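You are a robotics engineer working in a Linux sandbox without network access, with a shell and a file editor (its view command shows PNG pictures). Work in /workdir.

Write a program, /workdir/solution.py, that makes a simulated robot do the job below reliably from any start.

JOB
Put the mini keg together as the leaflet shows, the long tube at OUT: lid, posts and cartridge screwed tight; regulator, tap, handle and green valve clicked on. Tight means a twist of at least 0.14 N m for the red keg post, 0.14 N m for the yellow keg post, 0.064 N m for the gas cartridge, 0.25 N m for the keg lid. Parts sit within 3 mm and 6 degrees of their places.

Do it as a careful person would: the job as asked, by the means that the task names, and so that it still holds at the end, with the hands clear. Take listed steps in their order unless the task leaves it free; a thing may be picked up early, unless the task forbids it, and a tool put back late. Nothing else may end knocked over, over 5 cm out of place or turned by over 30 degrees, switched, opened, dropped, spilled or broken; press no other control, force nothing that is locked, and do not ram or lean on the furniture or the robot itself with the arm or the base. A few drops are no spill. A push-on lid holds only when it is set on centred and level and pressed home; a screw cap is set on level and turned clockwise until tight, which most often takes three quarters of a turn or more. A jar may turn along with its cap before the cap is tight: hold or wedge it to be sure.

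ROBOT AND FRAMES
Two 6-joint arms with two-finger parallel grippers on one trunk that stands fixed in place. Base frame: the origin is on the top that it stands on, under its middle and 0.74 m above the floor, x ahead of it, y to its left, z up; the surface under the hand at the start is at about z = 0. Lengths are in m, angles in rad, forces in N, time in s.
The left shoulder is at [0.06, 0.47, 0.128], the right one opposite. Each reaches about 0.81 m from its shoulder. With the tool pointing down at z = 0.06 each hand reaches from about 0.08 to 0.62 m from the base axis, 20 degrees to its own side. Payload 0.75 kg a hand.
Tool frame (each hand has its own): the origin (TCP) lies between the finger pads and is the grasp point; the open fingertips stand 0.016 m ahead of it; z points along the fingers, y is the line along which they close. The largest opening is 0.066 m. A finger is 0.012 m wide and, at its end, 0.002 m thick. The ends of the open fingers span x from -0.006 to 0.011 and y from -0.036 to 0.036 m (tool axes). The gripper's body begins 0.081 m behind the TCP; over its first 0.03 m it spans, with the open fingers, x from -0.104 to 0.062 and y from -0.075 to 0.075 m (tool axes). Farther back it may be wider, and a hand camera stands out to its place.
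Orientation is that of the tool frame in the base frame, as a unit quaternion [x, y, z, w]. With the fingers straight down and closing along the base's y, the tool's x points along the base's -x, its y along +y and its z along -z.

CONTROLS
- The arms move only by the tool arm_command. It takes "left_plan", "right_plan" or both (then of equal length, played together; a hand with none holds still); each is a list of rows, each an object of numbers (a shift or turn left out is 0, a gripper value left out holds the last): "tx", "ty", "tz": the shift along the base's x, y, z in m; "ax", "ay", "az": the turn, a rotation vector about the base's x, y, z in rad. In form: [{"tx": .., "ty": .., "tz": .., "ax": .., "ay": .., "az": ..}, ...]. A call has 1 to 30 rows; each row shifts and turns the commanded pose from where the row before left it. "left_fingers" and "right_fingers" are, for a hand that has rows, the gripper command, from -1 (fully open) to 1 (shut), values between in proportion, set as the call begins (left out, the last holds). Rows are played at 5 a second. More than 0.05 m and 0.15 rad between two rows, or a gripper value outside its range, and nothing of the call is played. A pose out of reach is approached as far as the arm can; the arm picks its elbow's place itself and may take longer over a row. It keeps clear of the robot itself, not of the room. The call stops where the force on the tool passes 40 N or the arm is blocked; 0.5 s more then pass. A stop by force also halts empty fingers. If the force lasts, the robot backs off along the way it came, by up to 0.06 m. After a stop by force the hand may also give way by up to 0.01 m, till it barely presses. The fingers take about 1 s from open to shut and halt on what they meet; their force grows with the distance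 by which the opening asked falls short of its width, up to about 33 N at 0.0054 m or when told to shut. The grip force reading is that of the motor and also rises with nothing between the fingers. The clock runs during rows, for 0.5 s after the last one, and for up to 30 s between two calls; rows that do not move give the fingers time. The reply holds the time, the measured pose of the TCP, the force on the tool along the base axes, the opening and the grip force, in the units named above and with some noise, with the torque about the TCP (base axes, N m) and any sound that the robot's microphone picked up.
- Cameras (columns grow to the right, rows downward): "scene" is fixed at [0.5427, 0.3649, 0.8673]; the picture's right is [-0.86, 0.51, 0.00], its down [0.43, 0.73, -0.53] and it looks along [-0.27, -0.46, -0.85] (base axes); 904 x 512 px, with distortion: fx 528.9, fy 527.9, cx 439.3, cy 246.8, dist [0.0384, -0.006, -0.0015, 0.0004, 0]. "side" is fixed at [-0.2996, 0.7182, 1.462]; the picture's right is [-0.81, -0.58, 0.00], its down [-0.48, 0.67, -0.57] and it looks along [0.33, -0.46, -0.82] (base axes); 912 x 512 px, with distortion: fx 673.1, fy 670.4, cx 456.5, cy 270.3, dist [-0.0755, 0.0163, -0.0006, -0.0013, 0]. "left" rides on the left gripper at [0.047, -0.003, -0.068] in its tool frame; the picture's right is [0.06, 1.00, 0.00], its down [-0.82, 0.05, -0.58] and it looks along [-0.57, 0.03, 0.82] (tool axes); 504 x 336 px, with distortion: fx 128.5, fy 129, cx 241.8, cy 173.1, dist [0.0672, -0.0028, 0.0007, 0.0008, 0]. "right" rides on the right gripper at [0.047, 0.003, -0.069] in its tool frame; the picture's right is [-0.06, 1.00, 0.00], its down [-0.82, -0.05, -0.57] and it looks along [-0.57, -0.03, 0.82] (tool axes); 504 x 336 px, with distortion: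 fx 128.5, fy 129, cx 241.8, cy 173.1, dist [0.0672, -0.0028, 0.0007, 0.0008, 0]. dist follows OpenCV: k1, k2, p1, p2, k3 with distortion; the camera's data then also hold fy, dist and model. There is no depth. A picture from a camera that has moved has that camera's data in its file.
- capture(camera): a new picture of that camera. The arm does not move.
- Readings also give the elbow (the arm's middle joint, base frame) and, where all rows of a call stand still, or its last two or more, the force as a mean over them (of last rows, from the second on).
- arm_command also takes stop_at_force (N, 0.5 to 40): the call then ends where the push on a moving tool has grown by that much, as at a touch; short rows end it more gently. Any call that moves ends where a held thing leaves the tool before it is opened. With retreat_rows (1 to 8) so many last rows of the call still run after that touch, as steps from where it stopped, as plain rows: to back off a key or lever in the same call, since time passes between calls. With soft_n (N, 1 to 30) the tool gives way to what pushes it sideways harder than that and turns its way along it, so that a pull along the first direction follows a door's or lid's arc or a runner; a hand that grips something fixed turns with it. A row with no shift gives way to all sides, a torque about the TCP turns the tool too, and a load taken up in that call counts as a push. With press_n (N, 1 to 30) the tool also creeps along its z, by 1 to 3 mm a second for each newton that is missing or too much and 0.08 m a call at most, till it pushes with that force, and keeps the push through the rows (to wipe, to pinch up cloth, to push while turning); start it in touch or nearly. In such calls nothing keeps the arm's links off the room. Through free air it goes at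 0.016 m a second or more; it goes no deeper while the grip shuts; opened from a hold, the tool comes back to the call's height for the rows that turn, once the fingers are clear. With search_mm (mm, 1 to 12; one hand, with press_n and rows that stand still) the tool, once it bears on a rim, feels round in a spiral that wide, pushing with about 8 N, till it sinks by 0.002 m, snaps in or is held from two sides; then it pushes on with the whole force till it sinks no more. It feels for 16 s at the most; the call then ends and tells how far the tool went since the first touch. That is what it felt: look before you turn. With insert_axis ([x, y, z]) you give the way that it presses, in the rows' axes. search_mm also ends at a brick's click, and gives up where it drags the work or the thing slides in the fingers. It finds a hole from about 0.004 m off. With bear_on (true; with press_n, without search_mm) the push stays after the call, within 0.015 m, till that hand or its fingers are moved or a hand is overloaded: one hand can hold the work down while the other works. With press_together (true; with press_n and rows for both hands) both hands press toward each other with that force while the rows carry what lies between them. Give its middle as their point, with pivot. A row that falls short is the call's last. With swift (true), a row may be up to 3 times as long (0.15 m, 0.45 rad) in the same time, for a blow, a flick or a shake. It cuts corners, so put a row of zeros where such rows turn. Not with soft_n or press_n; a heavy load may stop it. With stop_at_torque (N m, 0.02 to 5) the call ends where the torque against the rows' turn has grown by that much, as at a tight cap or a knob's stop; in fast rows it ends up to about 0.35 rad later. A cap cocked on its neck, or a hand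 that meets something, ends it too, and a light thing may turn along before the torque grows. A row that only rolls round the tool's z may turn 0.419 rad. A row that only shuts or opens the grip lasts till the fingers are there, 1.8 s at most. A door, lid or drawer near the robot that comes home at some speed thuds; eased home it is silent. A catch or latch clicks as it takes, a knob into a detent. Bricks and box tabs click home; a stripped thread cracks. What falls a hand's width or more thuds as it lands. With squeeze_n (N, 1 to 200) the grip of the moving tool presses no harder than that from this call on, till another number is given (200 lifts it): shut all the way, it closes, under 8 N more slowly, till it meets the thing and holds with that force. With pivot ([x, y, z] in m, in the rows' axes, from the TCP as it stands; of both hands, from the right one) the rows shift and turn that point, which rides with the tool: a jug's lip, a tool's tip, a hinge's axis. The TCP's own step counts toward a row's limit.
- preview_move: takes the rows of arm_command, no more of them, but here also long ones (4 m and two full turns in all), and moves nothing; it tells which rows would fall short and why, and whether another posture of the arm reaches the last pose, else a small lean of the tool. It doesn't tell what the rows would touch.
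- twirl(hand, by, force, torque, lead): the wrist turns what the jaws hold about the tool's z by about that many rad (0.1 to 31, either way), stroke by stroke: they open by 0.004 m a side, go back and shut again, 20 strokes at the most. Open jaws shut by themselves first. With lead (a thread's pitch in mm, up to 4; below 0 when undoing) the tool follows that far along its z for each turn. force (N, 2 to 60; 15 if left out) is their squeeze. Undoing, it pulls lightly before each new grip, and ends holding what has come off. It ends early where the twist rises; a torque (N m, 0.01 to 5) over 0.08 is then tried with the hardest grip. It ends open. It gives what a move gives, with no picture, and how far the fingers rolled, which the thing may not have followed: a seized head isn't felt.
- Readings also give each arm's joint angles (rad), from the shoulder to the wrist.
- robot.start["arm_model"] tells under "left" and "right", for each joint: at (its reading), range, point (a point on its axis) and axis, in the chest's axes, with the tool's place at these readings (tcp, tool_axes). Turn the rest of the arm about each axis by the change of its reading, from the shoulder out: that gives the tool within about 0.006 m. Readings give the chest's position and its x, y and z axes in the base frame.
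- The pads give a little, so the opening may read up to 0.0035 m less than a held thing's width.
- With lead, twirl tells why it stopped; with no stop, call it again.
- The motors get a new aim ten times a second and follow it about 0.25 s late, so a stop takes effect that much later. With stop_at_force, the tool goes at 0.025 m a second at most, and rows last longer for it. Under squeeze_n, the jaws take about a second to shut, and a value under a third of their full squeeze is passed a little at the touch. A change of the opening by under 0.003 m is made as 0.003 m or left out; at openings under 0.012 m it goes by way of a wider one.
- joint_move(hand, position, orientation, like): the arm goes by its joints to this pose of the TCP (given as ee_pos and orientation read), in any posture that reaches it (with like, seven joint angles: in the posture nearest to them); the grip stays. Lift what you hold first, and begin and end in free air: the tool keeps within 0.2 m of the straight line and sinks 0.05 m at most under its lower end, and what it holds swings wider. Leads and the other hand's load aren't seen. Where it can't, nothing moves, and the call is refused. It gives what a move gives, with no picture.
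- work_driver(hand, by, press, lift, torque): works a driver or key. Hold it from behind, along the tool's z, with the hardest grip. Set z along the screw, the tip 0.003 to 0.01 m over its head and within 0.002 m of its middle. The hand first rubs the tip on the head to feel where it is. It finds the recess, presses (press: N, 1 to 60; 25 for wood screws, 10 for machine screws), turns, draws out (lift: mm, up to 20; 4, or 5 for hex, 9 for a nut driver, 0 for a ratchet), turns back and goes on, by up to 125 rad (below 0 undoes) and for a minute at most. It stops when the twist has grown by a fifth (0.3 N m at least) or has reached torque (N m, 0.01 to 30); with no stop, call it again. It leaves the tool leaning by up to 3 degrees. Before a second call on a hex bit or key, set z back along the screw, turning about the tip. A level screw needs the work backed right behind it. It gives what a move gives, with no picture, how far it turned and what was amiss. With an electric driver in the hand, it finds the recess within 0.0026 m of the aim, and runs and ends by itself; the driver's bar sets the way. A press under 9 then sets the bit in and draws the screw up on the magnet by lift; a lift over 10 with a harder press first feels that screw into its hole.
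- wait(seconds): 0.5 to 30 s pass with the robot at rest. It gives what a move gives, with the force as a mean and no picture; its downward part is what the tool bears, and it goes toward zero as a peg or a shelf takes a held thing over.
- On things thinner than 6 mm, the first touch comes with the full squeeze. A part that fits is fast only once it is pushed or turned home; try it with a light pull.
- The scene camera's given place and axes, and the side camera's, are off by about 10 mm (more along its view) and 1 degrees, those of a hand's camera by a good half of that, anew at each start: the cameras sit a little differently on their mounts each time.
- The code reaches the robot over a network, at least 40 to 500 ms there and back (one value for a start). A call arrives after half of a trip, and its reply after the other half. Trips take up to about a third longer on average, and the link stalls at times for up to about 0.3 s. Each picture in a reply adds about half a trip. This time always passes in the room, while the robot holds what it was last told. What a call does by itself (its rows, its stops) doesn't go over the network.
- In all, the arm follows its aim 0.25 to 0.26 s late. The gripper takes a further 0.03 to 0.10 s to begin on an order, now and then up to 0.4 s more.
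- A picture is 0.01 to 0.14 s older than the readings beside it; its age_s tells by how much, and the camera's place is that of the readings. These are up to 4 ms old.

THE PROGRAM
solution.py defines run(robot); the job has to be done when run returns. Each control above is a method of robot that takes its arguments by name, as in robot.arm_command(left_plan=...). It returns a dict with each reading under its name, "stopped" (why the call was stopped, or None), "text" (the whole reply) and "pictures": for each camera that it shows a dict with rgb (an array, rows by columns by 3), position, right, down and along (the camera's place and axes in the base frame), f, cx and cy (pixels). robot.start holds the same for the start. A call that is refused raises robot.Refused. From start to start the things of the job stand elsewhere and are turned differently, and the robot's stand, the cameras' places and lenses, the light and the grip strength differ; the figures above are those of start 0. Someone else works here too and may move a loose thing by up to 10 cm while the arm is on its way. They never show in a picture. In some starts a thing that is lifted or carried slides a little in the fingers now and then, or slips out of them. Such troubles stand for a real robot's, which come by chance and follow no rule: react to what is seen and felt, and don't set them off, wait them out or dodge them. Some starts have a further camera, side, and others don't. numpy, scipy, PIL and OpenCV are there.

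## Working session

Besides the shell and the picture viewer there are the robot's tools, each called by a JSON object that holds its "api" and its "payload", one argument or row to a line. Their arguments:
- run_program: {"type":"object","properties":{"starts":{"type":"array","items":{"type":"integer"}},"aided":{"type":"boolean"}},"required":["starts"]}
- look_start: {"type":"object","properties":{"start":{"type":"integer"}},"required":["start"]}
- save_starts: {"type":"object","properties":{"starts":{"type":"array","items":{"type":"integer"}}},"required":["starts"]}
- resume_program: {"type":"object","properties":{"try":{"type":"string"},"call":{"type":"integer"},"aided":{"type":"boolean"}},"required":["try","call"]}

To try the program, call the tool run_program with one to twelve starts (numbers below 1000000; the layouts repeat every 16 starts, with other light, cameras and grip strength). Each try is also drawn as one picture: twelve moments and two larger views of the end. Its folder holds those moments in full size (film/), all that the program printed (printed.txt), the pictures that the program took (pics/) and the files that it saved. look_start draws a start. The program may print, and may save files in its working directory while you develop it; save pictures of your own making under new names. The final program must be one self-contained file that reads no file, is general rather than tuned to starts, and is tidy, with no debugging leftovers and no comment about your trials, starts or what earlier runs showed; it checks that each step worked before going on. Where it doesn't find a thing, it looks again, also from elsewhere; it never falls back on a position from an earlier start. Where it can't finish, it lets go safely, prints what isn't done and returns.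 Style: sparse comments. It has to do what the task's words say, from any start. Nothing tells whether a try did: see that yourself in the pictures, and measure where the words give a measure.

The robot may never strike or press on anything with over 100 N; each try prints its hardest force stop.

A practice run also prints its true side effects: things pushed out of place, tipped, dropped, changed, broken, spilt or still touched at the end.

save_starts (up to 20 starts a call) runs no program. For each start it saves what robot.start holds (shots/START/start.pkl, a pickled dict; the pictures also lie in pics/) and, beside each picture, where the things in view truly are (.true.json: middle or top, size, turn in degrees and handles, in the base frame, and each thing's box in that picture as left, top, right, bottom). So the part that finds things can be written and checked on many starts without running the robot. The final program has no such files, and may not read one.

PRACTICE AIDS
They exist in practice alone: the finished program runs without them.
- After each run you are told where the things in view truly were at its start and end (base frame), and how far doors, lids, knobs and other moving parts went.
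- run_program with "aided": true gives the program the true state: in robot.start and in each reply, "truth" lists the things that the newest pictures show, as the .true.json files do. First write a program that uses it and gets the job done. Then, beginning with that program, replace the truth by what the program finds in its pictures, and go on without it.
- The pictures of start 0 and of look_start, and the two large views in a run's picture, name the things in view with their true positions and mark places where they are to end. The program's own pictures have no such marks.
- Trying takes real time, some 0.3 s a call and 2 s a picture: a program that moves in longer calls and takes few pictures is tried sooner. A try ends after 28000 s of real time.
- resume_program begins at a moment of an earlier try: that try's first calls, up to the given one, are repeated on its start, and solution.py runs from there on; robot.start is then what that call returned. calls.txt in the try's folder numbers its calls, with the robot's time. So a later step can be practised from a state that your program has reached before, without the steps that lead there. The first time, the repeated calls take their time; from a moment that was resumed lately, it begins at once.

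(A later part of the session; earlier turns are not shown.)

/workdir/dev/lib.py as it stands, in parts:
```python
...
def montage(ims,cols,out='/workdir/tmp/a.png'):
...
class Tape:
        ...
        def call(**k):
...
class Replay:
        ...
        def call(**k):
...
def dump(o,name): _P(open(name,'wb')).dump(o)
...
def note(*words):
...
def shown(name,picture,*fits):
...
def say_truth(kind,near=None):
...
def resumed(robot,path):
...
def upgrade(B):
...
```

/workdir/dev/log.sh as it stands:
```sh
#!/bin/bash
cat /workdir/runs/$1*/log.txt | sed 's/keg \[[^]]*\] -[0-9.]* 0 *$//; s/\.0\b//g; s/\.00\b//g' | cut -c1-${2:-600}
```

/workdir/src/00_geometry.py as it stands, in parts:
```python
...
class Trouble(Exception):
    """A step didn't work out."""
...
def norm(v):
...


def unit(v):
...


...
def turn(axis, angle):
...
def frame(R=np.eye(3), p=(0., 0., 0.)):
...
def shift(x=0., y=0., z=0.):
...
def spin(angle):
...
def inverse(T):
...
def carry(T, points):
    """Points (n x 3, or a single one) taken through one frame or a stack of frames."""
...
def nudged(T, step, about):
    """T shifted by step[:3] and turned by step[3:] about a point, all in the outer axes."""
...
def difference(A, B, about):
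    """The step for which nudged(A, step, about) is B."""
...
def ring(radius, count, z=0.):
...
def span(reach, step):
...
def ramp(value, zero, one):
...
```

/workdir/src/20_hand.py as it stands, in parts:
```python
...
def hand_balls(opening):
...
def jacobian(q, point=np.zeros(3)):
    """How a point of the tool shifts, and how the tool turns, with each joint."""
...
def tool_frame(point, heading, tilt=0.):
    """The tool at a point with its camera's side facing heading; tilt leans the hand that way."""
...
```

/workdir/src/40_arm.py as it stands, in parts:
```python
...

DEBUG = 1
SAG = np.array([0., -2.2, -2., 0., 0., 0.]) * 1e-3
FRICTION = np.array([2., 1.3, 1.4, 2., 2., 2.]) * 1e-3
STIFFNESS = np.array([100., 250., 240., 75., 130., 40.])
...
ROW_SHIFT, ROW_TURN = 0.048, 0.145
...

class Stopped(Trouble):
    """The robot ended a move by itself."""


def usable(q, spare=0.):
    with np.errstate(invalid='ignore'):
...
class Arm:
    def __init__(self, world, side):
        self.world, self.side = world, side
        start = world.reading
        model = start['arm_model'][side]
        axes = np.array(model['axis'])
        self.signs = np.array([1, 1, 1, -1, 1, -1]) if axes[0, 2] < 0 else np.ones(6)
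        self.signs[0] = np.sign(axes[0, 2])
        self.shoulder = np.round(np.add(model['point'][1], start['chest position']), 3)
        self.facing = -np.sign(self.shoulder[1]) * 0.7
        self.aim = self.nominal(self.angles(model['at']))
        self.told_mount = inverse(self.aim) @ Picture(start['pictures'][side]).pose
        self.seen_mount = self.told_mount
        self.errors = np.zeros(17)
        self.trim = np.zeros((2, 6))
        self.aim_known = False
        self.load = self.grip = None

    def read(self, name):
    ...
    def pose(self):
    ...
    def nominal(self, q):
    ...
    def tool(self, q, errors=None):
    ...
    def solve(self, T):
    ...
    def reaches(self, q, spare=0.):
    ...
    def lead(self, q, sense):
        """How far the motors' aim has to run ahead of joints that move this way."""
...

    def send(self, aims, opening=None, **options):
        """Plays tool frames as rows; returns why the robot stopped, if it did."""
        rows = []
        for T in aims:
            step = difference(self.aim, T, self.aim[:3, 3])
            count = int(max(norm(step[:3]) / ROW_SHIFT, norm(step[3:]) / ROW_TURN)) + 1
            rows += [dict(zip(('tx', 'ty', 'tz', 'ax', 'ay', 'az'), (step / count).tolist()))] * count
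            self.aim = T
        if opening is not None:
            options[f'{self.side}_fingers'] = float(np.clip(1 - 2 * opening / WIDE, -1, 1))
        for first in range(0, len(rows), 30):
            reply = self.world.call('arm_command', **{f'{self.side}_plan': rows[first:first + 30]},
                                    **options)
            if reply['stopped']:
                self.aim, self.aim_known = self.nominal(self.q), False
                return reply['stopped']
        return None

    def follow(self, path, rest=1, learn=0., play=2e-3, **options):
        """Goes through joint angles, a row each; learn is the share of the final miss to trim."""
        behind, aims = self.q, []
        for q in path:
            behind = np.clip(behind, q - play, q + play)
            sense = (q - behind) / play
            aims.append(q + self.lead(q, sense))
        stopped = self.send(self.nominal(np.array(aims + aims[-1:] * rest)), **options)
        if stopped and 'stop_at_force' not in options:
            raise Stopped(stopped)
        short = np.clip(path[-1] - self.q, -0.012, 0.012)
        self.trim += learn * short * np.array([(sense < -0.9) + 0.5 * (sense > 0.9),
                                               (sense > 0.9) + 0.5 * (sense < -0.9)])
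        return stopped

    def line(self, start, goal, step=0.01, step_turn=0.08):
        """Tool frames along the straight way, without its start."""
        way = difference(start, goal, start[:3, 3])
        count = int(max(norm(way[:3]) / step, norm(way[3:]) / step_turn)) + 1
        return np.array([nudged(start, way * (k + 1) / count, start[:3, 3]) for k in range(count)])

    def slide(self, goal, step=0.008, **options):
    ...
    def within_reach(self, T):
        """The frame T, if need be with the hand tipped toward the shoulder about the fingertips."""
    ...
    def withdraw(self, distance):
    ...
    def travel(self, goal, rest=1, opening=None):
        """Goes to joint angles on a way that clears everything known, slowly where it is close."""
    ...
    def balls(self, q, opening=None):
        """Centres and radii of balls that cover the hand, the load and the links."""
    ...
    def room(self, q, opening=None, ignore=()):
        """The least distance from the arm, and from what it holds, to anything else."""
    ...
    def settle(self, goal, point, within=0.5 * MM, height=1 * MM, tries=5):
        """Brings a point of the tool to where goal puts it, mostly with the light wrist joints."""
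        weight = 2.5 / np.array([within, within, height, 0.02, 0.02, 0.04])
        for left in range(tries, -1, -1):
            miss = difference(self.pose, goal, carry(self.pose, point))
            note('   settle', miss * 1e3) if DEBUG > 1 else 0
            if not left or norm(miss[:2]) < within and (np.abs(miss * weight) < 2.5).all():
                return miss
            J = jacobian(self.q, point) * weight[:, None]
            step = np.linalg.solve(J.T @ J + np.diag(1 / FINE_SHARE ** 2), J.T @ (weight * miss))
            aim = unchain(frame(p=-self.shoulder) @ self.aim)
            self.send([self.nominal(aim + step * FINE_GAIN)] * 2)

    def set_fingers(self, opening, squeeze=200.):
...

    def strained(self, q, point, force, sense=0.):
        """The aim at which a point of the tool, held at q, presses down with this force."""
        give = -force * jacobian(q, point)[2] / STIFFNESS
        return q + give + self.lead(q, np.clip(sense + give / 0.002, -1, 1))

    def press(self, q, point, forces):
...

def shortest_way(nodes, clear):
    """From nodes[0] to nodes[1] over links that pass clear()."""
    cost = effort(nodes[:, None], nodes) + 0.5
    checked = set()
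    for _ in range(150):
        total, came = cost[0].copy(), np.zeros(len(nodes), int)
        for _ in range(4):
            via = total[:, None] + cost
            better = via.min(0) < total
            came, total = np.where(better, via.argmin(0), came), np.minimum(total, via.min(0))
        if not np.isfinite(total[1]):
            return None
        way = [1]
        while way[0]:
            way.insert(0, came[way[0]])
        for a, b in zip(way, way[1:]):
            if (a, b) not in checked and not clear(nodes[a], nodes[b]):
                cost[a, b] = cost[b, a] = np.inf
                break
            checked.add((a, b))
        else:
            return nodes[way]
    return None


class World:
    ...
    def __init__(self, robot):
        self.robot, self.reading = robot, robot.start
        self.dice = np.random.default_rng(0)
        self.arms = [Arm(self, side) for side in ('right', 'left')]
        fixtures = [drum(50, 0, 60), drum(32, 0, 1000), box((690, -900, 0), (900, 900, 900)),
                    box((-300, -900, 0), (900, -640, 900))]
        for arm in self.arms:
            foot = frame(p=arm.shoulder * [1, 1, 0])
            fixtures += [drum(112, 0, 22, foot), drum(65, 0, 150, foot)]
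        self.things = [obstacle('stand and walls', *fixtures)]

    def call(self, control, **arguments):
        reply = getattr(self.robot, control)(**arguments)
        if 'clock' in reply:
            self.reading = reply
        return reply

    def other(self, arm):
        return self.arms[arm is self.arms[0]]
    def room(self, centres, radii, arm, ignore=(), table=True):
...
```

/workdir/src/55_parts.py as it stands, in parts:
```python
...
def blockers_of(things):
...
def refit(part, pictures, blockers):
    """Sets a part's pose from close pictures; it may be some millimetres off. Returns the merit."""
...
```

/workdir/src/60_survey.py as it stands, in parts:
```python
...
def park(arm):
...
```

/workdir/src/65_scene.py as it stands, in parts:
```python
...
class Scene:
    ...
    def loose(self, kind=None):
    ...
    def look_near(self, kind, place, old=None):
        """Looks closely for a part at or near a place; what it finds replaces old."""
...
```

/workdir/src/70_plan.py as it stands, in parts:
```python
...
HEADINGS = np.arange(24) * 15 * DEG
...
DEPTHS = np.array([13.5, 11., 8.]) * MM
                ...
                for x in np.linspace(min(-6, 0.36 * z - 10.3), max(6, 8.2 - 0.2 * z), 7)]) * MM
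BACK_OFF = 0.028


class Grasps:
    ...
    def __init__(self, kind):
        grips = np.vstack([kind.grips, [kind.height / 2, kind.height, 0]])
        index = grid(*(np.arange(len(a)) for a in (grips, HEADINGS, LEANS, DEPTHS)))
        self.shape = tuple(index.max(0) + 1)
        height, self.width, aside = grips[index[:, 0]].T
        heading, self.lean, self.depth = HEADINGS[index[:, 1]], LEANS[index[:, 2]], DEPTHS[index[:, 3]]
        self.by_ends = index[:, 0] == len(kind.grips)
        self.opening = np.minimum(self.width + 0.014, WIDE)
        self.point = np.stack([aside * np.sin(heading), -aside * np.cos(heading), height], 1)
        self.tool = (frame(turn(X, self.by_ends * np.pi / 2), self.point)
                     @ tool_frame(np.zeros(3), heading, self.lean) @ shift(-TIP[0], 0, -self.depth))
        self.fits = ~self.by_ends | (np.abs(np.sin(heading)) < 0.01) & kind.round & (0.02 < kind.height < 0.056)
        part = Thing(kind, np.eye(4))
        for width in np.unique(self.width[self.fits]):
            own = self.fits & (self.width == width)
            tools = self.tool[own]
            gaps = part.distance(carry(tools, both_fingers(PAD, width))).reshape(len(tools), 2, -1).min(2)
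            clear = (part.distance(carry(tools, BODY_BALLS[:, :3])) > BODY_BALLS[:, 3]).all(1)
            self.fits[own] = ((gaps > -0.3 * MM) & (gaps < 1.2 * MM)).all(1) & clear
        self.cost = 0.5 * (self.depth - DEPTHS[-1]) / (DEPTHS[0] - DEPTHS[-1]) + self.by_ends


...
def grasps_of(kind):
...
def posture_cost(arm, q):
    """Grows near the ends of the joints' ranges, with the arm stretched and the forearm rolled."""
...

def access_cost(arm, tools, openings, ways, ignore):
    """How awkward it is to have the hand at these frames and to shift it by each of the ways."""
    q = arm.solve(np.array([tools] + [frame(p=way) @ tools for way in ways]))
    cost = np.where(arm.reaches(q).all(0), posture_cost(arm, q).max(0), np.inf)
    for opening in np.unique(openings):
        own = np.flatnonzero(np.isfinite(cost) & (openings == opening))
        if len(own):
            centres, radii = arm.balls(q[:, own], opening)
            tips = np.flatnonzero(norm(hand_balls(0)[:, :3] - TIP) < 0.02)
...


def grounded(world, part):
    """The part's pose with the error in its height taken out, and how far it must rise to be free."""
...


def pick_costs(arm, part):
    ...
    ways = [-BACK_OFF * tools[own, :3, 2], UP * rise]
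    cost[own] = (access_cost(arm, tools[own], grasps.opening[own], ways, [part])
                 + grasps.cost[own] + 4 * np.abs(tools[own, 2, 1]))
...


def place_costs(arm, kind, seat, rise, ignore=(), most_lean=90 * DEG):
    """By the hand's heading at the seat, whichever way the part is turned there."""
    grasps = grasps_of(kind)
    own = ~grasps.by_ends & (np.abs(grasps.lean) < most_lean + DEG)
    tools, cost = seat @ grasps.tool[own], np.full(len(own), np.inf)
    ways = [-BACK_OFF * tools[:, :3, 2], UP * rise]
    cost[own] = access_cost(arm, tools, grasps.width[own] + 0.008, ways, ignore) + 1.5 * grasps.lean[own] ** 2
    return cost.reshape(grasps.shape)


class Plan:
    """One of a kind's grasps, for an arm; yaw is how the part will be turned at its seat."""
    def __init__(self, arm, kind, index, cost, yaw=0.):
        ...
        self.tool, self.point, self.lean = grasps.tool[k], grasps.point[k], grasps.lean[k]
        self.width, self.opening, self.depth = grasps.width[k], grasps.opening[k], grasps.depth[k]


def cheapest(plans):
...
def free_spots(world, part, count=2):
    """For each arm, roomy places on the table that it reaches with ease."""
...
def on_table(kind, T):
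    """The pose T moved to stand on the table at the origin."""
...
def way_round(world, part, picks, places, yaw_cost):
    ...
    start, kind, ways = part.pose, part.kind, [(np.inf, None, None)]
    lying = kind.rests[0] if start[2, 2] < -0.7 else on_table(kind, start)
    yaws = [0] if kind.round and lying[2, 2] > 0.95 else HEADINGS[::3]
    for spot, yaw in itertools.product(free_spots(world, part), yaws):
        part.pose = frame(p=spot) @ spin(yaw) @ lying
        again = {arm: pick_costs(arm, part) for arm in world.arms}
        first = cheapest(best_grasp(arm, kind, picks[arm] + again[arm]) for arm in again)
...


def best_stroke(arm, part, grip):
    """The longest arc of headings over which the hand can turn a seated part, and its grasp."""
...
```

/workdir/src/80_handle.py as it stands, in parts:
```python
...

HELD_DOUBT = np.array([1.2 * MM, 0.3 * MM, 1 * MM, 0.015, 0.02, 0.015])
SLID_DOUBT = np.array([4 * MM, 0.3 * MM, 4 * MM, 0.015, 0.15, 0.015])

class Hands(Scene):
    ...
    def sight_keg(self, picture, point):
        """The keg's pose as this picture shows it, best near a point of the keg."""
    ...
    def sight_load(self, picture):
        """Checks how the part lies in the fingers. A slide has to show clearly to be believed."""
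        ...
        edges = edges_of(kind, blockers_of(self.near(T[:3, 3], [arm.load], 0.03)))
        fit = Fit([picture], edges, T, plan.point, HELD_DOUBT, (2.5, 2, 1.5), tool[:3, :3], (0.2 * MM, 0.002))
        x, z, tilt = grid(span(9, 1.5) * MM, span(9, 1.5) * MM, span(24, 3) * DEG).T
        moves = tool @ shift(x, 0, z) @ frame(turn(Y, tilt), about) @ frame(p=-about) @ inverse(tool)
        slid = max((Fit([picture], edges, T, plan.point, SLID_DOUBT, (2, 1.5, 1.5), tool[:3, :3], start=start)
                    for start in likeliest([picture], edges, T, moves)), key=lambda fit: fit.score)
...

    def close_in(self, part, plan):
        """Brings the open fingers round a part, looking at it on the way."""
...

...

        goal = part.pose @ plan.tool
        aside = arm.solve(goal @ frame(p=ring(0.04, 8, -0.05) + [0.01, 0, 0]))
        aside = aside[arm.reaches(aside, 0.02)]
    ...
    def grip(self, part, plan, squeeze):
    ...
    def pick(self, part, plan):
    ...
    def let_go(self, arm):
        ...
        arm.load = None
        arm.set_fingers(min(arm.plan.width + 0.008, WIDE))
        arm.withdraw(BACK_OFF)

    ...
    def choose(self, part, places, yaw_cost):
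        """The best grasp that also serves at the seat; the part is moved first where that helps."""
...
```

```bash
cd /workdir && python - <<'E'
p='src/40_arm.py'; s=open(p).read()
s=s.replace('''class Stopped(Trouble):
    """The robot ended a move by itself."""


''','')
s=s.replace("self.load = self.grip = None","self.load = self.grip = self.plan = None")
a=s.index('    def send(self'); b=s.index('    def line(self')
s=s[:a]+'''    def send(self, aims, opening=None, **options):
        """Plays tool frames as rows. Returns whether a stop on torque ended them."""
        rows = []
        for T in aims:
            step = difference(self.aim, T, self.aim[:3, 3])
            count = int(max(norm(step[:3]) / ROW_SHIFT, norm(step[3:]) / ROW_TURN)) + 1
            rows += [dict(zip(('tx', 'ty', 'tz', 'ax', 'ay', 'az'), (step / count).tolist()))] * count
            self.aim = T
        if opening is not None:
            options[f'{self.side}_fingers'] = float(np.clip(1 - 2 * opening / WIDE, -1, 1))
        for first in range(0, len(rows), 30):
            stopped = self.world.call('arm_command', **{f'{self.side}_plan': rows[first:first + 30]},
                                      **options)['stopped']
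            if stopped:
                self.aim, self.aim_known = self.nominal(self.q), False
                if 'torque grew' not in stopped:
                    raise Trouble(stopped)
                return True
        return False

    def follow(self, path, rest=1, learn=0., force=0., play=2e-3, **options):
        """Goes through joint angles, a row each, bearing down with a force.

        learn is the share of the final miss that later moves allow for."""
        behind, aims = self.q, []
        for q in path:
            behind = np.clip(behind, q - play, q + play)
            give = -force * jacobian(q, TIP)[2] / STIFFNESS if force else 0
            sense = np.clip((q - behind + give) / play, -1, 1)
            aims.append(q + give + self.lead(q, sense))
        stopped = self.send(self.nominal(np.array(aims + aims[-1:] * rest)), **options)
        short = np.clip(path[-1] - self.q, -0.012, 0.012)
        self.trim += learn * short * np.array([(sense < -0.9) + 0.5 * (sense > 0.9),
                                               (sense > 0.9) + 0.5 * (sense < -0.9)])
        return stopped

'''+s[b:]
a=s.index('    def strained(self'); b=s.index('def shortest_way')
s=s[:a]+'''    def press(self, q, point, force):
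        """Has a point of the tool, which is held up at q, press down with a force."""
        give = -force * jacobian(q, point)[2] / STIFFNESS
        self.send([self.nominal(q + give + self.lead(q, np.clip(give / 0.002, -1, 1)))] * 3)

    def relax(self):
        self.follow([self.q])


'''+s[b:]
s=s.replace('''        self.dice = np.random.default_rng(0)
''','''        self.dice, self.snaps = np.random.default_rng(0), 0
''')
s=s.replace('''            self.reading = reply
''','''            self.reading = reply
        self.snaps += 'snap' in str(reply.get('heard'))
        if reply.get('heard'): note('HEARD', reply['heard'])
''')
s=s.replace("            note('   settle', miss * 1e3) if DEBUG > 1 else 0\n","").replace("DEBUG = 1\n","")
open(p,'w').write(s)

p='src/70_plan.py'; s=open(p).read()
s=s.replace('''        self.tool = (frame(turn(X, self.by_ends * np.pi / 2), self.point)
                     @ tool_frame(np.zeros(3), heading, self.lean) @ shift(-TIP[0], 0, -self.depth))
''','''        self.axes = turn(X, self.by_ends * np.pi / 2) @ turn(Z, heading)
        self.tool = (frame(self.axes, self.point) @ tool_frame(np.zeros(3), 0., self.lean)
                     @ shift(-TIP[0], 0, -self.depth))
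''')
a=s.index('def access_cost'); b=s.index('def grounded')
s=s[:a]+'''def access_cost(arm, tools, widths, play, ways, ignore):
    """How awkward it is to work at these frames, with the fingers from widths to play wider.

    The hand also has to shift by each of the ways."""
    q = arm.solve(np.array([tools] + [frame(p=way) @ tools for way in ways]))
    cost = np.where(arm.reaches(q).all(0), posture_cost(arm, q).max(0), np.inf)
    tips = np.flatnonzero(norm(hand_balls(0)[:, :3] - TIP) < 0.02)
    for width in np.unique(widths):
        own = np.flatnonzero(np.isfinite(cost) & (widths == width))
        if len(own):
            centres, radii = arm.balls(q[:, own], min(width + play, WIDE))
            ends = np.concatenate([centres[:, :, tips], arm.balls(q[:1, own], width)[0][:, :, tips]])
            near = arm.world.room(ends, radii[tips], arm, ignore).min(0)
            far = arm.world.room(np.delete(centres, tips, 2), np.delete(radii, tips), arm, ignore).min(0)
            cost[own] += np.where((near > -MM) & (far > MM),
                                  8 * ramp(near, 2.5 * MM, -MM) ** 2 + 6 * ramp(far, 14 * MM, 0) ** 2, np.inf)
    return cost


'''+s[b:]
s=s.replace("access_cost(arm, tools[own], grasps.opening[own], ways, [part])","access_cost(arm, tools[own], grasps.width[own], PLAY, ways, [part])")
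s=s.replace("        self.opening = np.minimum(self.width + 0.014, WIDE)\n","")
s=s.replace("BACK_OFF = 0.028\n","BACK_OFF, PLAY, RELEASE = 0.028, 0.014, 0.008\n")
s=s.replace('''def place_costs(arm, kind, seat, rise, ignore=(), most_lean=90 * DEG):
    """By the hand's heading at the seat, whichever way the part is turned there."""
    grasps = grasps_of(kind)
    own = ~grasps.by_ends & (np.abs(grasps.lean) < most_lean + DEG)
''','''def place_costs(arm, kind, seat, rise, ignore):
    """By the hand's heading at the seat. Leaning a little to the camera's side shows the seat best."""
    grasps = grasps_of(kind)
    own = ~grasps.by_ends & (np.abs(grasps.lean) < 91 * DEG)
''')
s=s.replace('''    cost[own] = access_cost(arm, tools, grasps.width[own] + 0.008, ways, ignore) + 1.5 * grasps.lean[own] ** 2
''','''    cost[own] = (access_cost(arm, tools, grasps.width[own], RELEASE, ways, ignore)
                 + 1.5 * (grasps.lean[own] - 0.2) ** 2)
''')
s=s.replace('''        self.width, self.opening, self.depth = grasps.width[k], grasps.opening[k], grasps.depth[k]
''','''        self.width, self.axes, self.depth = grasps.width[k], grasps.axes[k], grasps.depth[k]
        self.opening = min(self.width + PLAY, WIDE)
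''')
s=s.replace('''    lying = kind.rests[0] if start[2, 2] < -0.7 else on_table(kind, start)
    yaws = [0] if kind.round and lying[2, 2] > 0.95 else HEADINGS[::3]
    for spot, yaw in itertools.product(free_spots(world, part), yaws):
        part.pose = frame(p=spot) @ spin(yaw) @ lying
''','''    lying = kind.rests[0] if start[2, 2] < -0.7 else on_table(kind, start)
    yaws = [0] if kind.round and lying[2, 2] > 0.95 else HEADINGS[::3]
    for spot, yaw in itertools.product(free_spots(world, part), yaws):
        part.pose = frame(p=spot) @ spin(yaw) @ lying
''')
a=s.index('def best_stroke')
s=s[:a]+'''def best_stroke(arm, part, height, width):
    """A grasp for screwing a part in, at the start of the longest arc that the hand can turn."""
    best = Plan(arm, part.kind, (0, 0, 0, 0), np.inf)
    best.width, best.opening, best.point = width, min(width + PLAY, WIDE), UP * height
    for lean in span(15, 5) * DEG:
        tools = tool_frame(best.point, HEADINGS, lean) @ shift(z=-DEPTHS[1])
        costs = np.tile(access_cost(arm, part.pose @ tools, np.full(len(tools), width), PLAY,
                                    [UP * 0.012, UP * -0.003], [part]), 2)
        for last, count in itertools.product(range(len(tools)), range(3, len(tools))):
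            cost = costs[last:last + count].max() + 30 / count + 8 * abs(lean)
            if cost < best.cost:
                best.cost, best.lean, best.arc = cost, lean, HEADINGS[count - 1]
                best.tool = tools[(last + count - 1) % len(tools)]
    return best
'''
open(p,'w').write(s)

p='src/80_handle.py'; s=open(p).read()
s=s.replace('''HELD_DOUBT = np.array([1.2 * MM, 0.3 * MM, 1 * MM, 0.015, 0.02, 0.015])
SLID_DOUBT = np.array([4 * MM, 0.3 * MM, 4 * MM, 0.015, 0.15, 0.015])''','''HELD_DOUBT = np.array([1.1 * MM, 0.3 * MM, 1.1 * MM, 0.015, 0.02, 0.05])
SLID_DOUBT = np.array([4 * MM, 0.3 * MM, 4 * MM, 0.015, 0.15, 0.05])''')
s=s.replace('''        fit = Fit([picture], edges, T, plan.point, HELD_DOUBT, (2.5, 2, 1.5), tool[:3, :3], (0.2 * MM, 0.002))
''','''        axes = T[:3, :3] @ plan.axes
        fit = Fit([picture], edges, T, plan.point, HELD_DOUBT, (2.5, 2, 1.5), axes, (0.2 * MM, 0.002))
''').replace("(2, 1.5, 1.5), tool[:3, :3], start=start)","(2, 1.5, 1.5), axes, start=start)")
s=s.replace("arm.set_fingers(min(arm.plan.width + 0.008, WIDE))","arm.set_fingers(arm.plan.width + RELEASE)")
open(p,'w').write(s)
E
cat > src/85_steps.py <<'E'
# ---------------------------------------------------------------- putting parts on

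class Thread:
    """Pitch (mm) and turns of a thread; where the part is held (height and width, mm); the
    squeeze and the push on it (N); and the wrist's torque that shows it to be tight (N m)."""

    def __init__(self, pitch, turns, height, width, squeeze, push, tight):
        self.pitch, self.height, self.width = np.array([pitch, height, width]) * MM
        self.turns, self.squeeze, self.push, self.tight = turns, squeeze, push, tight


class Step:
    """A part's seat on the keg (x, z) and the way there, in mm.

    Counted from the seat, the part is free at clear, meets the narrow fit at mouth, is let go at
    lift and then stands at rest."""

    def __init__(self, kind, x, z, mouth, lift, rest, clear=0, thread=None, click=False):
        self.kind, self.seat, self.thread, self.click = kind, shift(x * MM, 0, z * MM), thread, click
        self.mouth, self.lift, self.rest, self.clear = np.array([mouth, lift, rest, max(clear, mouth)]) * MM


POST_THREAD = Thread(1.5, 3, 28, 17.4, 200, 2, 0.26)
STEPS = [
    Step(GASKET, 0, 112, 14, 13, 0),
    Step(LID, 0, 118, 8, 4, 4, thread=Thread(2, 2, 10, 53.6, 28, 6, 0.58)),
    Step(VALVE, 0, 125.5, 6.5, 3.5, 3.5, click=True),
    Step(SHORT_TUBE, -PORT_X, 90, 34, 22, 0),
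    Step(LONG_TUBE, PORT_X, 20, 104, 24, 0),
    Step(POPPET, -PORT_X, 120, 6, 0, 0),
    Step(POPPET, PORT_X, 120, 6, 0, 0),
    Step(RED_POST, -PORT_X, 112.7, 11.3, 4.5, 4.5, 32, POST_THREAD),
    Step(YELLOW_POST, PORT_X, 112.7, 11.3, 4.5, 4.5, 32, POST_THREAD),
    Step(REGULATOR, -PORT_X, 128, 17.5, 1, 1, click=True),
    Step(TAP, PORT_X, 128, 17.5, 1, 1, click=True),
    Step(CARTRIDGE, -PORT_X, 159, 9, 3, 3, thread=Thread(1, 3, 42, 17.8, 22, 2, 0.16)),
    Step(HANDLE, PORT_X, 160, 9, 1, 1, click=True)]
# Where a part is tried, in mm toward the camera and across: a picture tells least along the first.
TRIES = np.array([(0, 0), (1, 0), (-1, 0), (0, 0), (0, 0.9), (0, -0.9), (2, 0), (-2, 0), (3, 0), (-3, 0)]) * MM


class Bench(Hands):
    """Puts the parts on the keg."""

    def aim(self, arm, seat):
        """Looks at the held part and the keg; gives the tool frame that has the part in its seat."""
        picture = arm.look()
        load = self.sight_load(picture)
        keg = self.sight_keg(picture, seat[:3, 3])
        shown('aim', picture, (arm.load.kind, load.pose), (KEG, keg))
        return keg @ seat @ inverse(arm.grip)

    def hover(self, arm, step, seat):
        above = shift(z=step.clear + 0.016) @ self.keg.pose @ seat @ inverse(arm.grip)
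        arm.travel(arm.solve(arm.within_reach(above)), 2)
        home = self.aim(arm, seat)
        arm.slide(shift(z=step.clear + 0.004) @ home, step=0.004, rest=2, learn=0.8)
        if step.clear > step.mouth:
            home = self.aim(arm, seat)
            arm.settle(shift(z=step.clear + 0.004) @ home, arm.grip[:3, 3], 0.7 * MM, 2 * MM, 3)
            arm.slide(shift(z=step.mouth + 0.004) @ home, step=0.005, rest=2, learn=0.5)

    def insert(self, arm, step, seat):
        """Lowers the held part into its fit. Where it lands on the rim it is tried a little aside."""
        depth, highest, snaps = min(step.mouth - step.rest, 0.008), 0., self.world.snaps
        for ahead, across in TRIES:
            home, foot = self.aim(arm, seat), arm.grip[:3, 3]
            side = unit(home[:3, 1] * [1, 1, 0])
            home = frame(p=np.cross(UP, side) * ahead + side * across) @ home
            miss = arm.settle(shift(z=step.mouth + 0.003) @ home, foot, 0.3 * MM, 1.5 * MM)
            if step.kind is GASKET:
                return arm.slide(shift(z=step.lift) @ home, step=0.003, rest=2)
            arm.slide(shift(z=step.mouth - depth - 0.003) @ home, step=0.003, rest=2)
            height = (carry(arm.pose, foot) - carry(home, foot))[2]
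            note('try', ahead * 1e3, across * 1e3, 'settled', miss[:3] * 1e3, 'at', (carry(arm.pose, foot) - carry(home, foot)) * 1e3, 'mouth', step.mouth * 1e3, arm.read('wrist_force'))
            highest = max(highest, height)
            if height < max(step.mouth, highest) - 0.55 * depth or depth < 0.004:
                if step.lift < step.mouth - depth - 0.003:
                    arm.slide(shift(z=step.lift - 0.002) @ home, step=0.006, rest=2)
                if not step.click or self.click(arm, snaps):
                    return arm.relax()
            arm.slide(shift(z=step.mouth + 0.005) @ home, step=0.005, rest=2)
        raise Trouble(f'the {step.kind.name} does not go in')

    def click(self, arm, snaps):
        q = arm.q
        for force in (10, 15, 20, 25, 29, 33):
            if self.world.snaps == snaps:
                arm.press(q, arm.grip[:3, 3], force)
                note('press', force, arm.read('wrist_force'))
        arm.relax()
        return self.world.snaps > snaps

    def screw(self, part, step):
        """Turns a part clockwise, stroke by stroke, till the torque shows that it is tight."""
        thread = step.thread
        plan = cheapest(best_stroke(arm, part, thread.height, thread.width) for arm in self.world.arms)
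        if not np.isfinite(plan.cost):
            raise Trouble(f'no way to turn the {part.kind.name}')
        arm = plan.arm
        note('stroke', arm.side, plan.cost, plan.arc / DEG, plan.lean / DEG)
        park(self.world.other(arm))
        self.close_in(part, plan)
        while True:
            start, axis = part.pose @ plan.tool, part.pose[:3, 3]

            def turned(angles):
                return arm.solve(np.array([nudged(start, np.r_[0, 0, -sunk(a), 0, 0, -a], axis) for a in angles]))

            def sunk(angle):
                return min(thread.pitch * angle / (2 * np.pi), part.seat[2, 3] - step.seat[2, 3])

            self.grip(part, plan, thread.squeeze)
            arm.load = None
            angle, tight = self.stroke(arm, plan.arc, thread, turned)
            arm.relax()
            arm.set_fingers(plan.opening)
            part.turns += angle / (2 * np.pi)
            note('turns', part.turns, tight)
            if tight:
                break
            if part.turns > thread.turns + 1.5:
                raise Trouble(f'the {part.kind.name} does not get tight')
            arm.follow(turned(np.linspace(angle, 0, int(angle / 0.14) + 2)), rest=2)
            sink = shift(z=-sunk(angle))
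            part.seat, part.pose = sink @ part.seat, sink @ part.pose
            self.recheck(part, [arm.look()])
            arm.settle(part.pose @ plan.tool, UP * DEPTHS[1], 0.6 * MM, 1.5 * MM, 3)
        part.seat = step.seat
        arm.withdraw(BACK_OFF)

    def stroke(self, arm, arc, thread, turned):
        """How far the held part was turned, and whether it got tight."""
        angle, opening, log = 0., arm.opening, []
        while angle < arc - 0.05 and arm.opening > opening - 2.5 * MM:
            way = np.linspace(angle, min(angle + 0.5, arc), 7)
            path = turned(way)
            stopped = arm.follow(path[1:], rest=0, force=thread.push, stop_at_torque=0.75 * thread.tight)
            angle = way[-1]
            if stopped:
                angle = np.interp(arm.q[5], path[:, 5], way)
                arm.follow(turned(angle + np.arange(1, 5) * 0.03), rest=0, force=thread.push)
                angle += 0.12
            torque = arm.read('torque')[2]
            log.append(f'{"S" * stopped}{torque * 100:.0f}/{arm.read("wrist_force")[2]:.0f}')
            if torque > thread.tight:
                break
        note('stroke', ' '.join(log), arm.opening * 1e3)
        return angle, arm.read('torque')[2] > thread.tight
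E
python - <<'E'
p='/workdir/src/80_handle.py'; s=open(p).read()
a=s.index('    def close_in'); b=s.index('        goal = part.pose @ plan.tool\n        aside')
s=s[:a]+'''    def recheck(self, part, pictures):
        before = part.pose
        score = refit(part, pictures, blockers_of(self.near(part.middle, [part], 0.05)))
        note('fit', score, difference(before, part.pose, part.middle) * 1e3)
        shown('pick', pictures[-1], (part.kind, part.pose))
        if score < POSSIBLE:
            raise Trouble(f'the {part.kind.name} is not where it was')

    def close_in(self, part, plan):
        """Brings the open fingers round a part, looking at it on the way."""
        arm, pictures = plan.arm, []
        blockers = blockers_of(self.near(part.middle, [part], 0.05))

        def look():
            pictures.append(arm.look())
            self.recheck(part, pictures)
            return part.pose @ plan.tool

'''+s[b:]
open(p,'w').write(s)
E
cat > solution.py <<'E'
import sys; sys.path.insert(0,'/workdir/dev')
from lib import *
@guarded
def run(robot):
    S=resumed(robot,glob.glob('/workdir/runs/034*/state13.pkl')[0]); w=S['w']; keg=S['keg']; B=upgrade(S['B']); w.snaps=0
    def save(n,**k): dump(dict(w=w,keg=keg,B=B,n=robot.n,**k),f'state{n}.pkl'); note('SAVED',n)
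    p=B.seated[-1]; p.turns=0; p.seat=STEPS[11].seat@shift(z=.003); p.pose=keg.pose@p.seat
    B.screw(p,STEPS[11]); w.arms[0].look(); say_truth(CARTRIDGE); say_truth(REGULATOR); save(14); c=p
    step=STEPS[12]; kind=step.kind; p=B.loose(kind)[0]; p=B.look_near(kind,p.middle,p); seat=step.seat
    places={a:place_costs(a,kind,keg.pose@seat@shift(z=step.lift),step.clear-step.lift+.016,[p]) for a in w.arms}
    plan=B.choose(p,places,np.where(HEADINGS==0,0,0 if kind.round else 6.)); arm=plan.arm; seat=seat@spin(plan.yaw)
    B.pick(p,plan); B.hover(arm,step,seat); B.insert(arm,step,seat); B.let_go(arm); p.seat=seat; p.pose=keg.pose@seat; B.seated.append(p)
    arm.look(); say_truth(HANDLE); save(15)
    STEPS[11].thread.squeeze=200; STEPS[11].thread.tight=.34; c.turns=3.9
    try: B.screw(c,STEPS[11])
    except Trouble as e: note(e)
    w.arms[0].look(); say_truth(CARTRIDGE); say_truth(REGULATOR)
    for a in w.arms: park(a)
E
```

```text
(no output)
```

{"api": "resume_program", "payload": {
  "try": "034_start16",
  "call": 960,
  "aided": true
}}

```text
start 16: the program ran to its end; ended at 1345 s after 2 calls; force stops 0; side effects: none; picture: runs/035_start16/film.png
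truly, at the start (base frame, m): mini keg middle [0.326, -0.062, 0.063], turned -90.0 degrees; short dip tube middle [0.519, 0.19, 0.018], turned -118.0 degrees; long dip tube middle [0.419, 0.212, 0.057], turned -100.0 degrees; poppet valve middle [0.361, 0.274, 0.013], turned -21.0 degrees; poppet valve middle [0.138, 0.19, 0.013], turned 131.0 degrees; lid gasket middle [0.328, -0.399, 0.003], turned 13.0 degrees; keg lid middle [0.258, -0.274, 0.007], turned 99.0 degrees; relief valve middle [0.459, -0.069, 0.009], turned 28.0 degrees; red keg post middle [0.312, 0.104, 0.013], turned -96.0 degrees; yellow keg post middle [0.283, -0.195, 0.013], turned 162.0 degrees; gas regulator middle [0.173, 0.004, 0.014], turned 138.0 degrees; tap coupler middle [0.175, -0.092, 0.01], turned -13.0 degrees; tap handle middle [0.356, -0.291, 0.011], turned -148.0 degrees; gas cartridge middle [0.253, 0.101, 0.036], turned -80.0 degrees; cartridge block middle [0.253, 0.101, 0.015], turned -80.0 degrees; tube block middle [0.41, 0.159, 0.011], turned -100.0 degrees
truly, at the end (base frame, m): mini keg middle [0.355, -0.062, 0.063], turned -77.0 degrees; lid gasket middle [0.355, -0.063, 0.115], turned -98.0 degrees; keg lid middle [0.355, -0.062, 0.125], turned -162.0 degrees; relief valve middle [0.355, -0.062, 0.136], turned -33.0 degrees; red keg post middle [0.342, -0.006, 0.129], turned 130.0 degrees; yellow keg post middle [0.367, -0.119, 0.129], turned -103.0 degrees; gas regulator middle [0.338, -0.007, 0.152], turned -78.0 degrees; tap coupler middle [0.35, -0.122, 0.149], turned -80.0 degrees; tap handle middle [0.356, -0.291, 0.011], turned -148.0 degrees; gas cartridge middle [0.342, -0.006, 0.194], turned -70.0 degrees; cartridge block middle [0.253, 0.101,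 0.015], turned -80.0 degrees; tube block middle [0.41, 0.159, 0.011], turned -100.0 degrees; keg leaflet middle [0.587, -0.06, 0.133], turned -90.0 degrees; valve block middle [0.428, -0.2, 0.008], turned -90.0 degrees; white lead middle [0.329, 0.384, 0.003]; red lead middle [0.4, 0.384, 0.003]
EXC Trouble('the cartridge is not where it was')
```

```bash
cd /workdir; dev/log.sh 035 200
```

```text
 960 stroke left 8.63 75 15
 962 fit 0.20 [0.6 -1.9 0.5 -0 0 -0]
 962 Traceback (most recent call last):
  File "/workdir/dev/lib.py", line 121, in run
    try: f(robot)
         ~^^^^^^^
  File "solution.py", line 8, in run
    B.screw(p,STEPS[11]); w.arms[0].look(); say_truth(CARTRIDGE); say_truth(REGULATOR); save(14); c=p
    ~~~~~~~^^^^^^^^^^^^^
  File "/workdir/src/85_steps.py", line 103, in screw
    self.close_in(part, plan)
    ~~~~~~~~~~~~~^^^^^^^^^^^^
  File "/workdir/src/80_handle.py", line 76, in close_in
    goal = look()
  File "/workdir/src/80_handle.py", line 65, in look
    self.recheck(part, pictures)
    ~~~~~~~~~~~~^^^^^^^^^^^^^^^^
  File "/workdir/src/80_handle.py", line 56, in recheck
    raise Trouble(f'the {part.kind.name} is not where it was')
lib.Trouble: the cartridge is not where it was
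```

```bash
cd /workdir; ls runs | tail -3; ls runs/035_start16/my runs/035_start16/pics | head; python - <<'E'
import sys; sys.path.insert(0,'dev')
from lib import *
ims=[cv2.imread(f)[...,::-1] for f in sorted(glob.glob('runs/035_start16/my/*.png'))+sorted(glob.glob('runs/034_start16/my/*'))[-5:]]
ims+=[cv2.imread(f)[...,::-1] for f in sorted(glob.glob('runs/035_start16/pics/*.png'))[-1:]]
montage(ims,3)
E
```

```text
033_start16
034_start16
035_start16
runs/035_start16/my:
0962_pick.png

runs/035_start16/pics:
1032_left.json
1032_left.png
1034_left.json
1034_left.png
```

View /workdir/tmp/a.png

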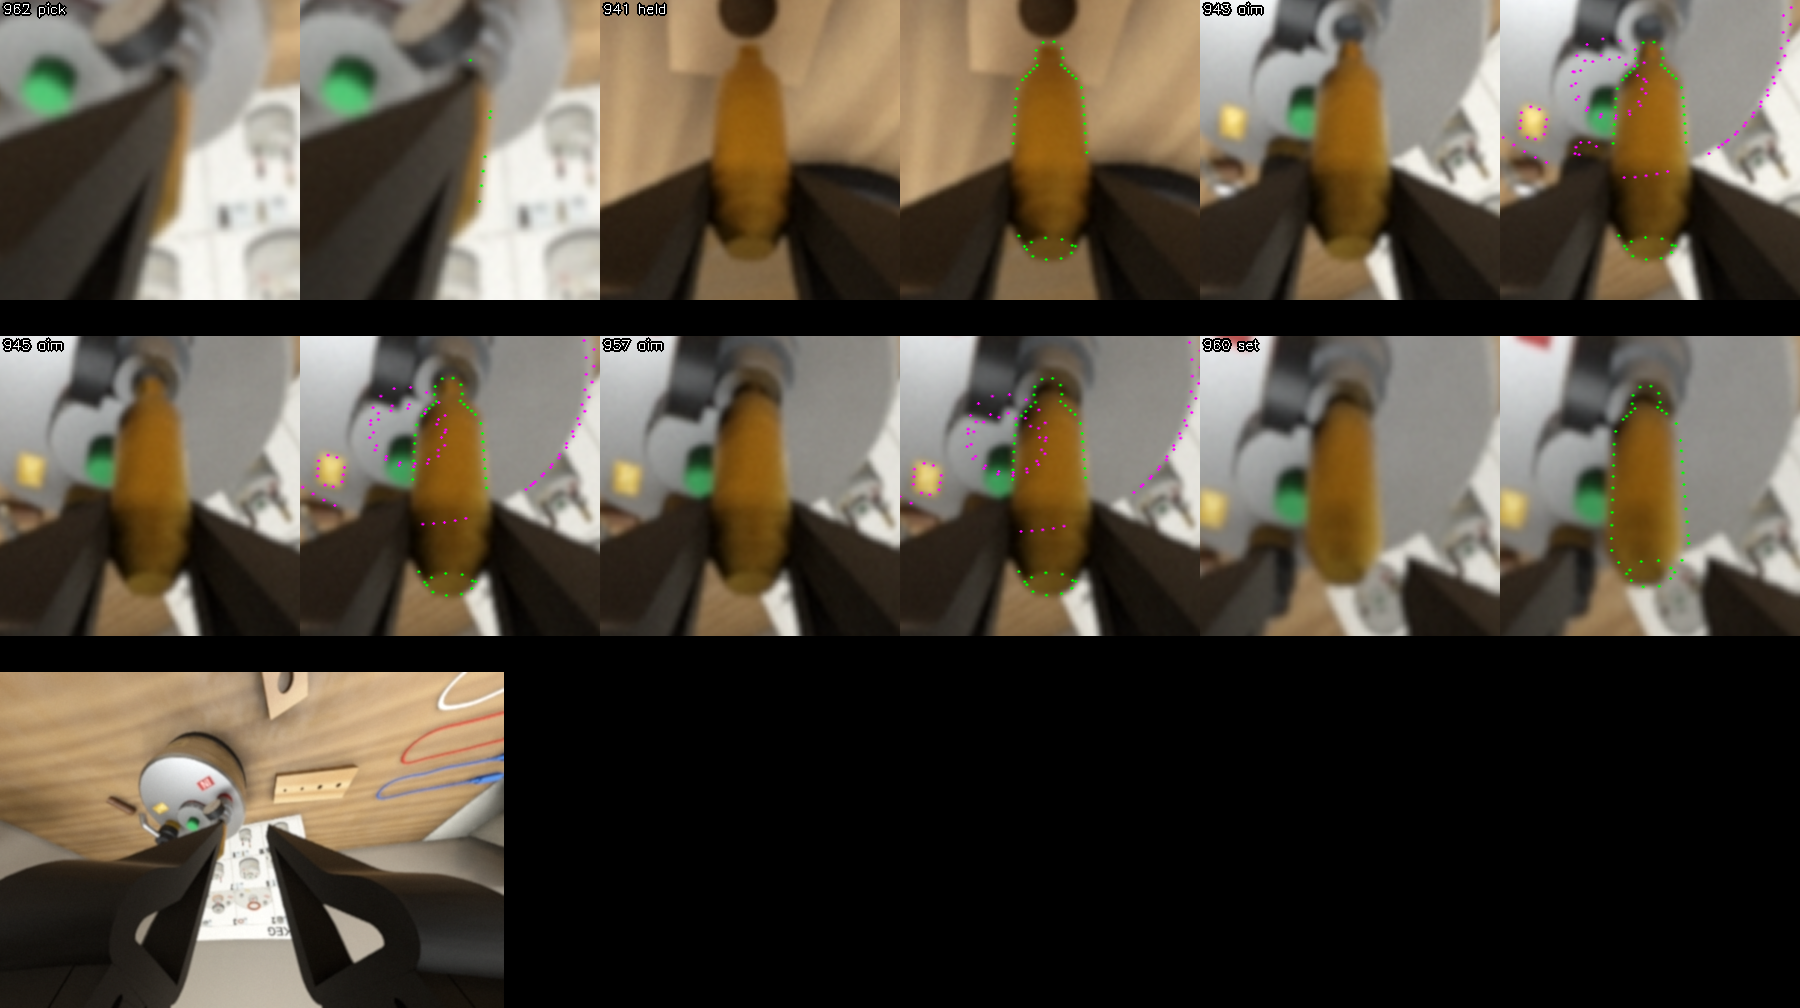

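```bash
cd /workdir && python - <<'E'
p='src/80_handle.py'; s=open(p).read()
s=s.replace("aside = arm.solve(goal @ frame(p=ring(0.04, 8, -0.05) + [0.01, 0, 0]))","aside = arm.solve(goal @ frame(p=ring(0.04, 8, -0.05)[2:7]))")
open(p,'w').write(s)
p='src/85_steps.py'; s=open(p).read()
s=s.replace("Thread(1, 3, 42, 17.8, 22, 2, 0.16)","Thread(1, 3, 31, 17.8, 22, 2, 0.16)")
open(p,'w').write(s)
p='src/70_plan.py'; s=open(p).read()
s=s.replace("for lean in span(15, 5) * DEG:","for lean in span(25, 5) * DEG:")
open(p,'w').write(s)
E
```

```text
(no output)
```

{"api": "resume_program", "payload": {
  "try": "034_start16",
  "call": 960,
  "aided": true
}}

```text
start 16: the program ran to its end; ended at 1804 s after 334 calls; force stops 0; side effects: keg handle is still touched; picture: runs/036_start16/film.png
truly, at the start (base frame, m): mini keg middle [0.326, -0.062, 0.063], turned -90.0 degrees; short dip tube middle [0.519, 0.19, 0.018], turned -118.0 degrees; long dip tube middle [0.419, 0.212, 0.057], turned -100.0 degrees; poppet valve middle [0.361, 0.274, 0.013], turned -21.0 degrees; poppet valve middle [0.138, 0.19, 0.013], turned 131.0 degrees; lid gasket middle [0.328, -0.399, 0.003], turned 13.0 degrees; keg lid middle [0.258, -0.274, 0.007], turned 99.0 degrees; relief valve middle [0.459, -0.069, 0.009], turned 28.0 degrees; red keg post middle [0.312, 0.104, 0.013], turned -96.0 degrees; yellow keg post middle [0.283, -0.195, 0.013], turned 162.0 degrees; gas regulator middle [0.173, 0.004, 0.014], turned 138.0 degrees; tap coupler middle [0.175, -0.092, 0.01], turned -13.0 degrees; tap handle middle [0.356, -0.291, 0.011], turned -148.0 degrees; gas cartridge middle [0.253, 0.101, 0.036], turned -80.0 degrees; cartridge block middle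 [0.253, 0.101, 0.015], turned -80.0 degrees; tube block middle [0.41, 0.159, 0.011], turned -100.0 degrees
truly, at the end (base frame, m): mini keg middle [0.364, -0.053, 0.063], turned -68.0 degrees; lid gasket middle [0.365, -0.053, 0.115], turned -89.0 degrees; keg lid middle [0.364, -0.053, 0.125], turned -153.0 degrees; relief valve middle [0.364, -0.053, 0.136], turned -24.0 degrees; red keg post middle [0.342, 0.001, 0.129], turned 139.0 degrees; yellow keg post middle [0.386, -0.106, 0.129], turned -94.0 degrees; gas regulator middle [0.339, 0.0, 0.152], turned -69.0 degrees; tap coupler middle [0.369, -0.112, 0.149], turned -71.0 degrees; tap handle middle [0.39, -0.112, 0.207], turned -31.0 degrees; gas cartridge middle [0.342, 0.001, 0.191], turned -75.0 degrees; keg leaflet middle [0.587, -0.06, 0.133], turned -90.0 degrees; cartridge block middle [0.253, 0.101, 0.015], turned -80.0 degrees; white lead middle [0.329, 0.384, 0.003]; white plug middle [0.309, 0.481, 0.006], turned -180.0 degrees; white plug middle [0.349, 0.481, 0.006], turned -180.0 degrees; pear brew jar middle [0.432, 0.582, 0.061], turned -90.0 degrees
  [stop] 1109 arm_command stopped in row 6 (left hand): the torque grew by the amount asked; the commanded pose is now the measured one
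  [stop] 1120 arm_command stopped in row 4 (left hand): the torque grew by the amount asked; the commanded pose is now the measured one
EXC Trouble('the handle does not go in')
```

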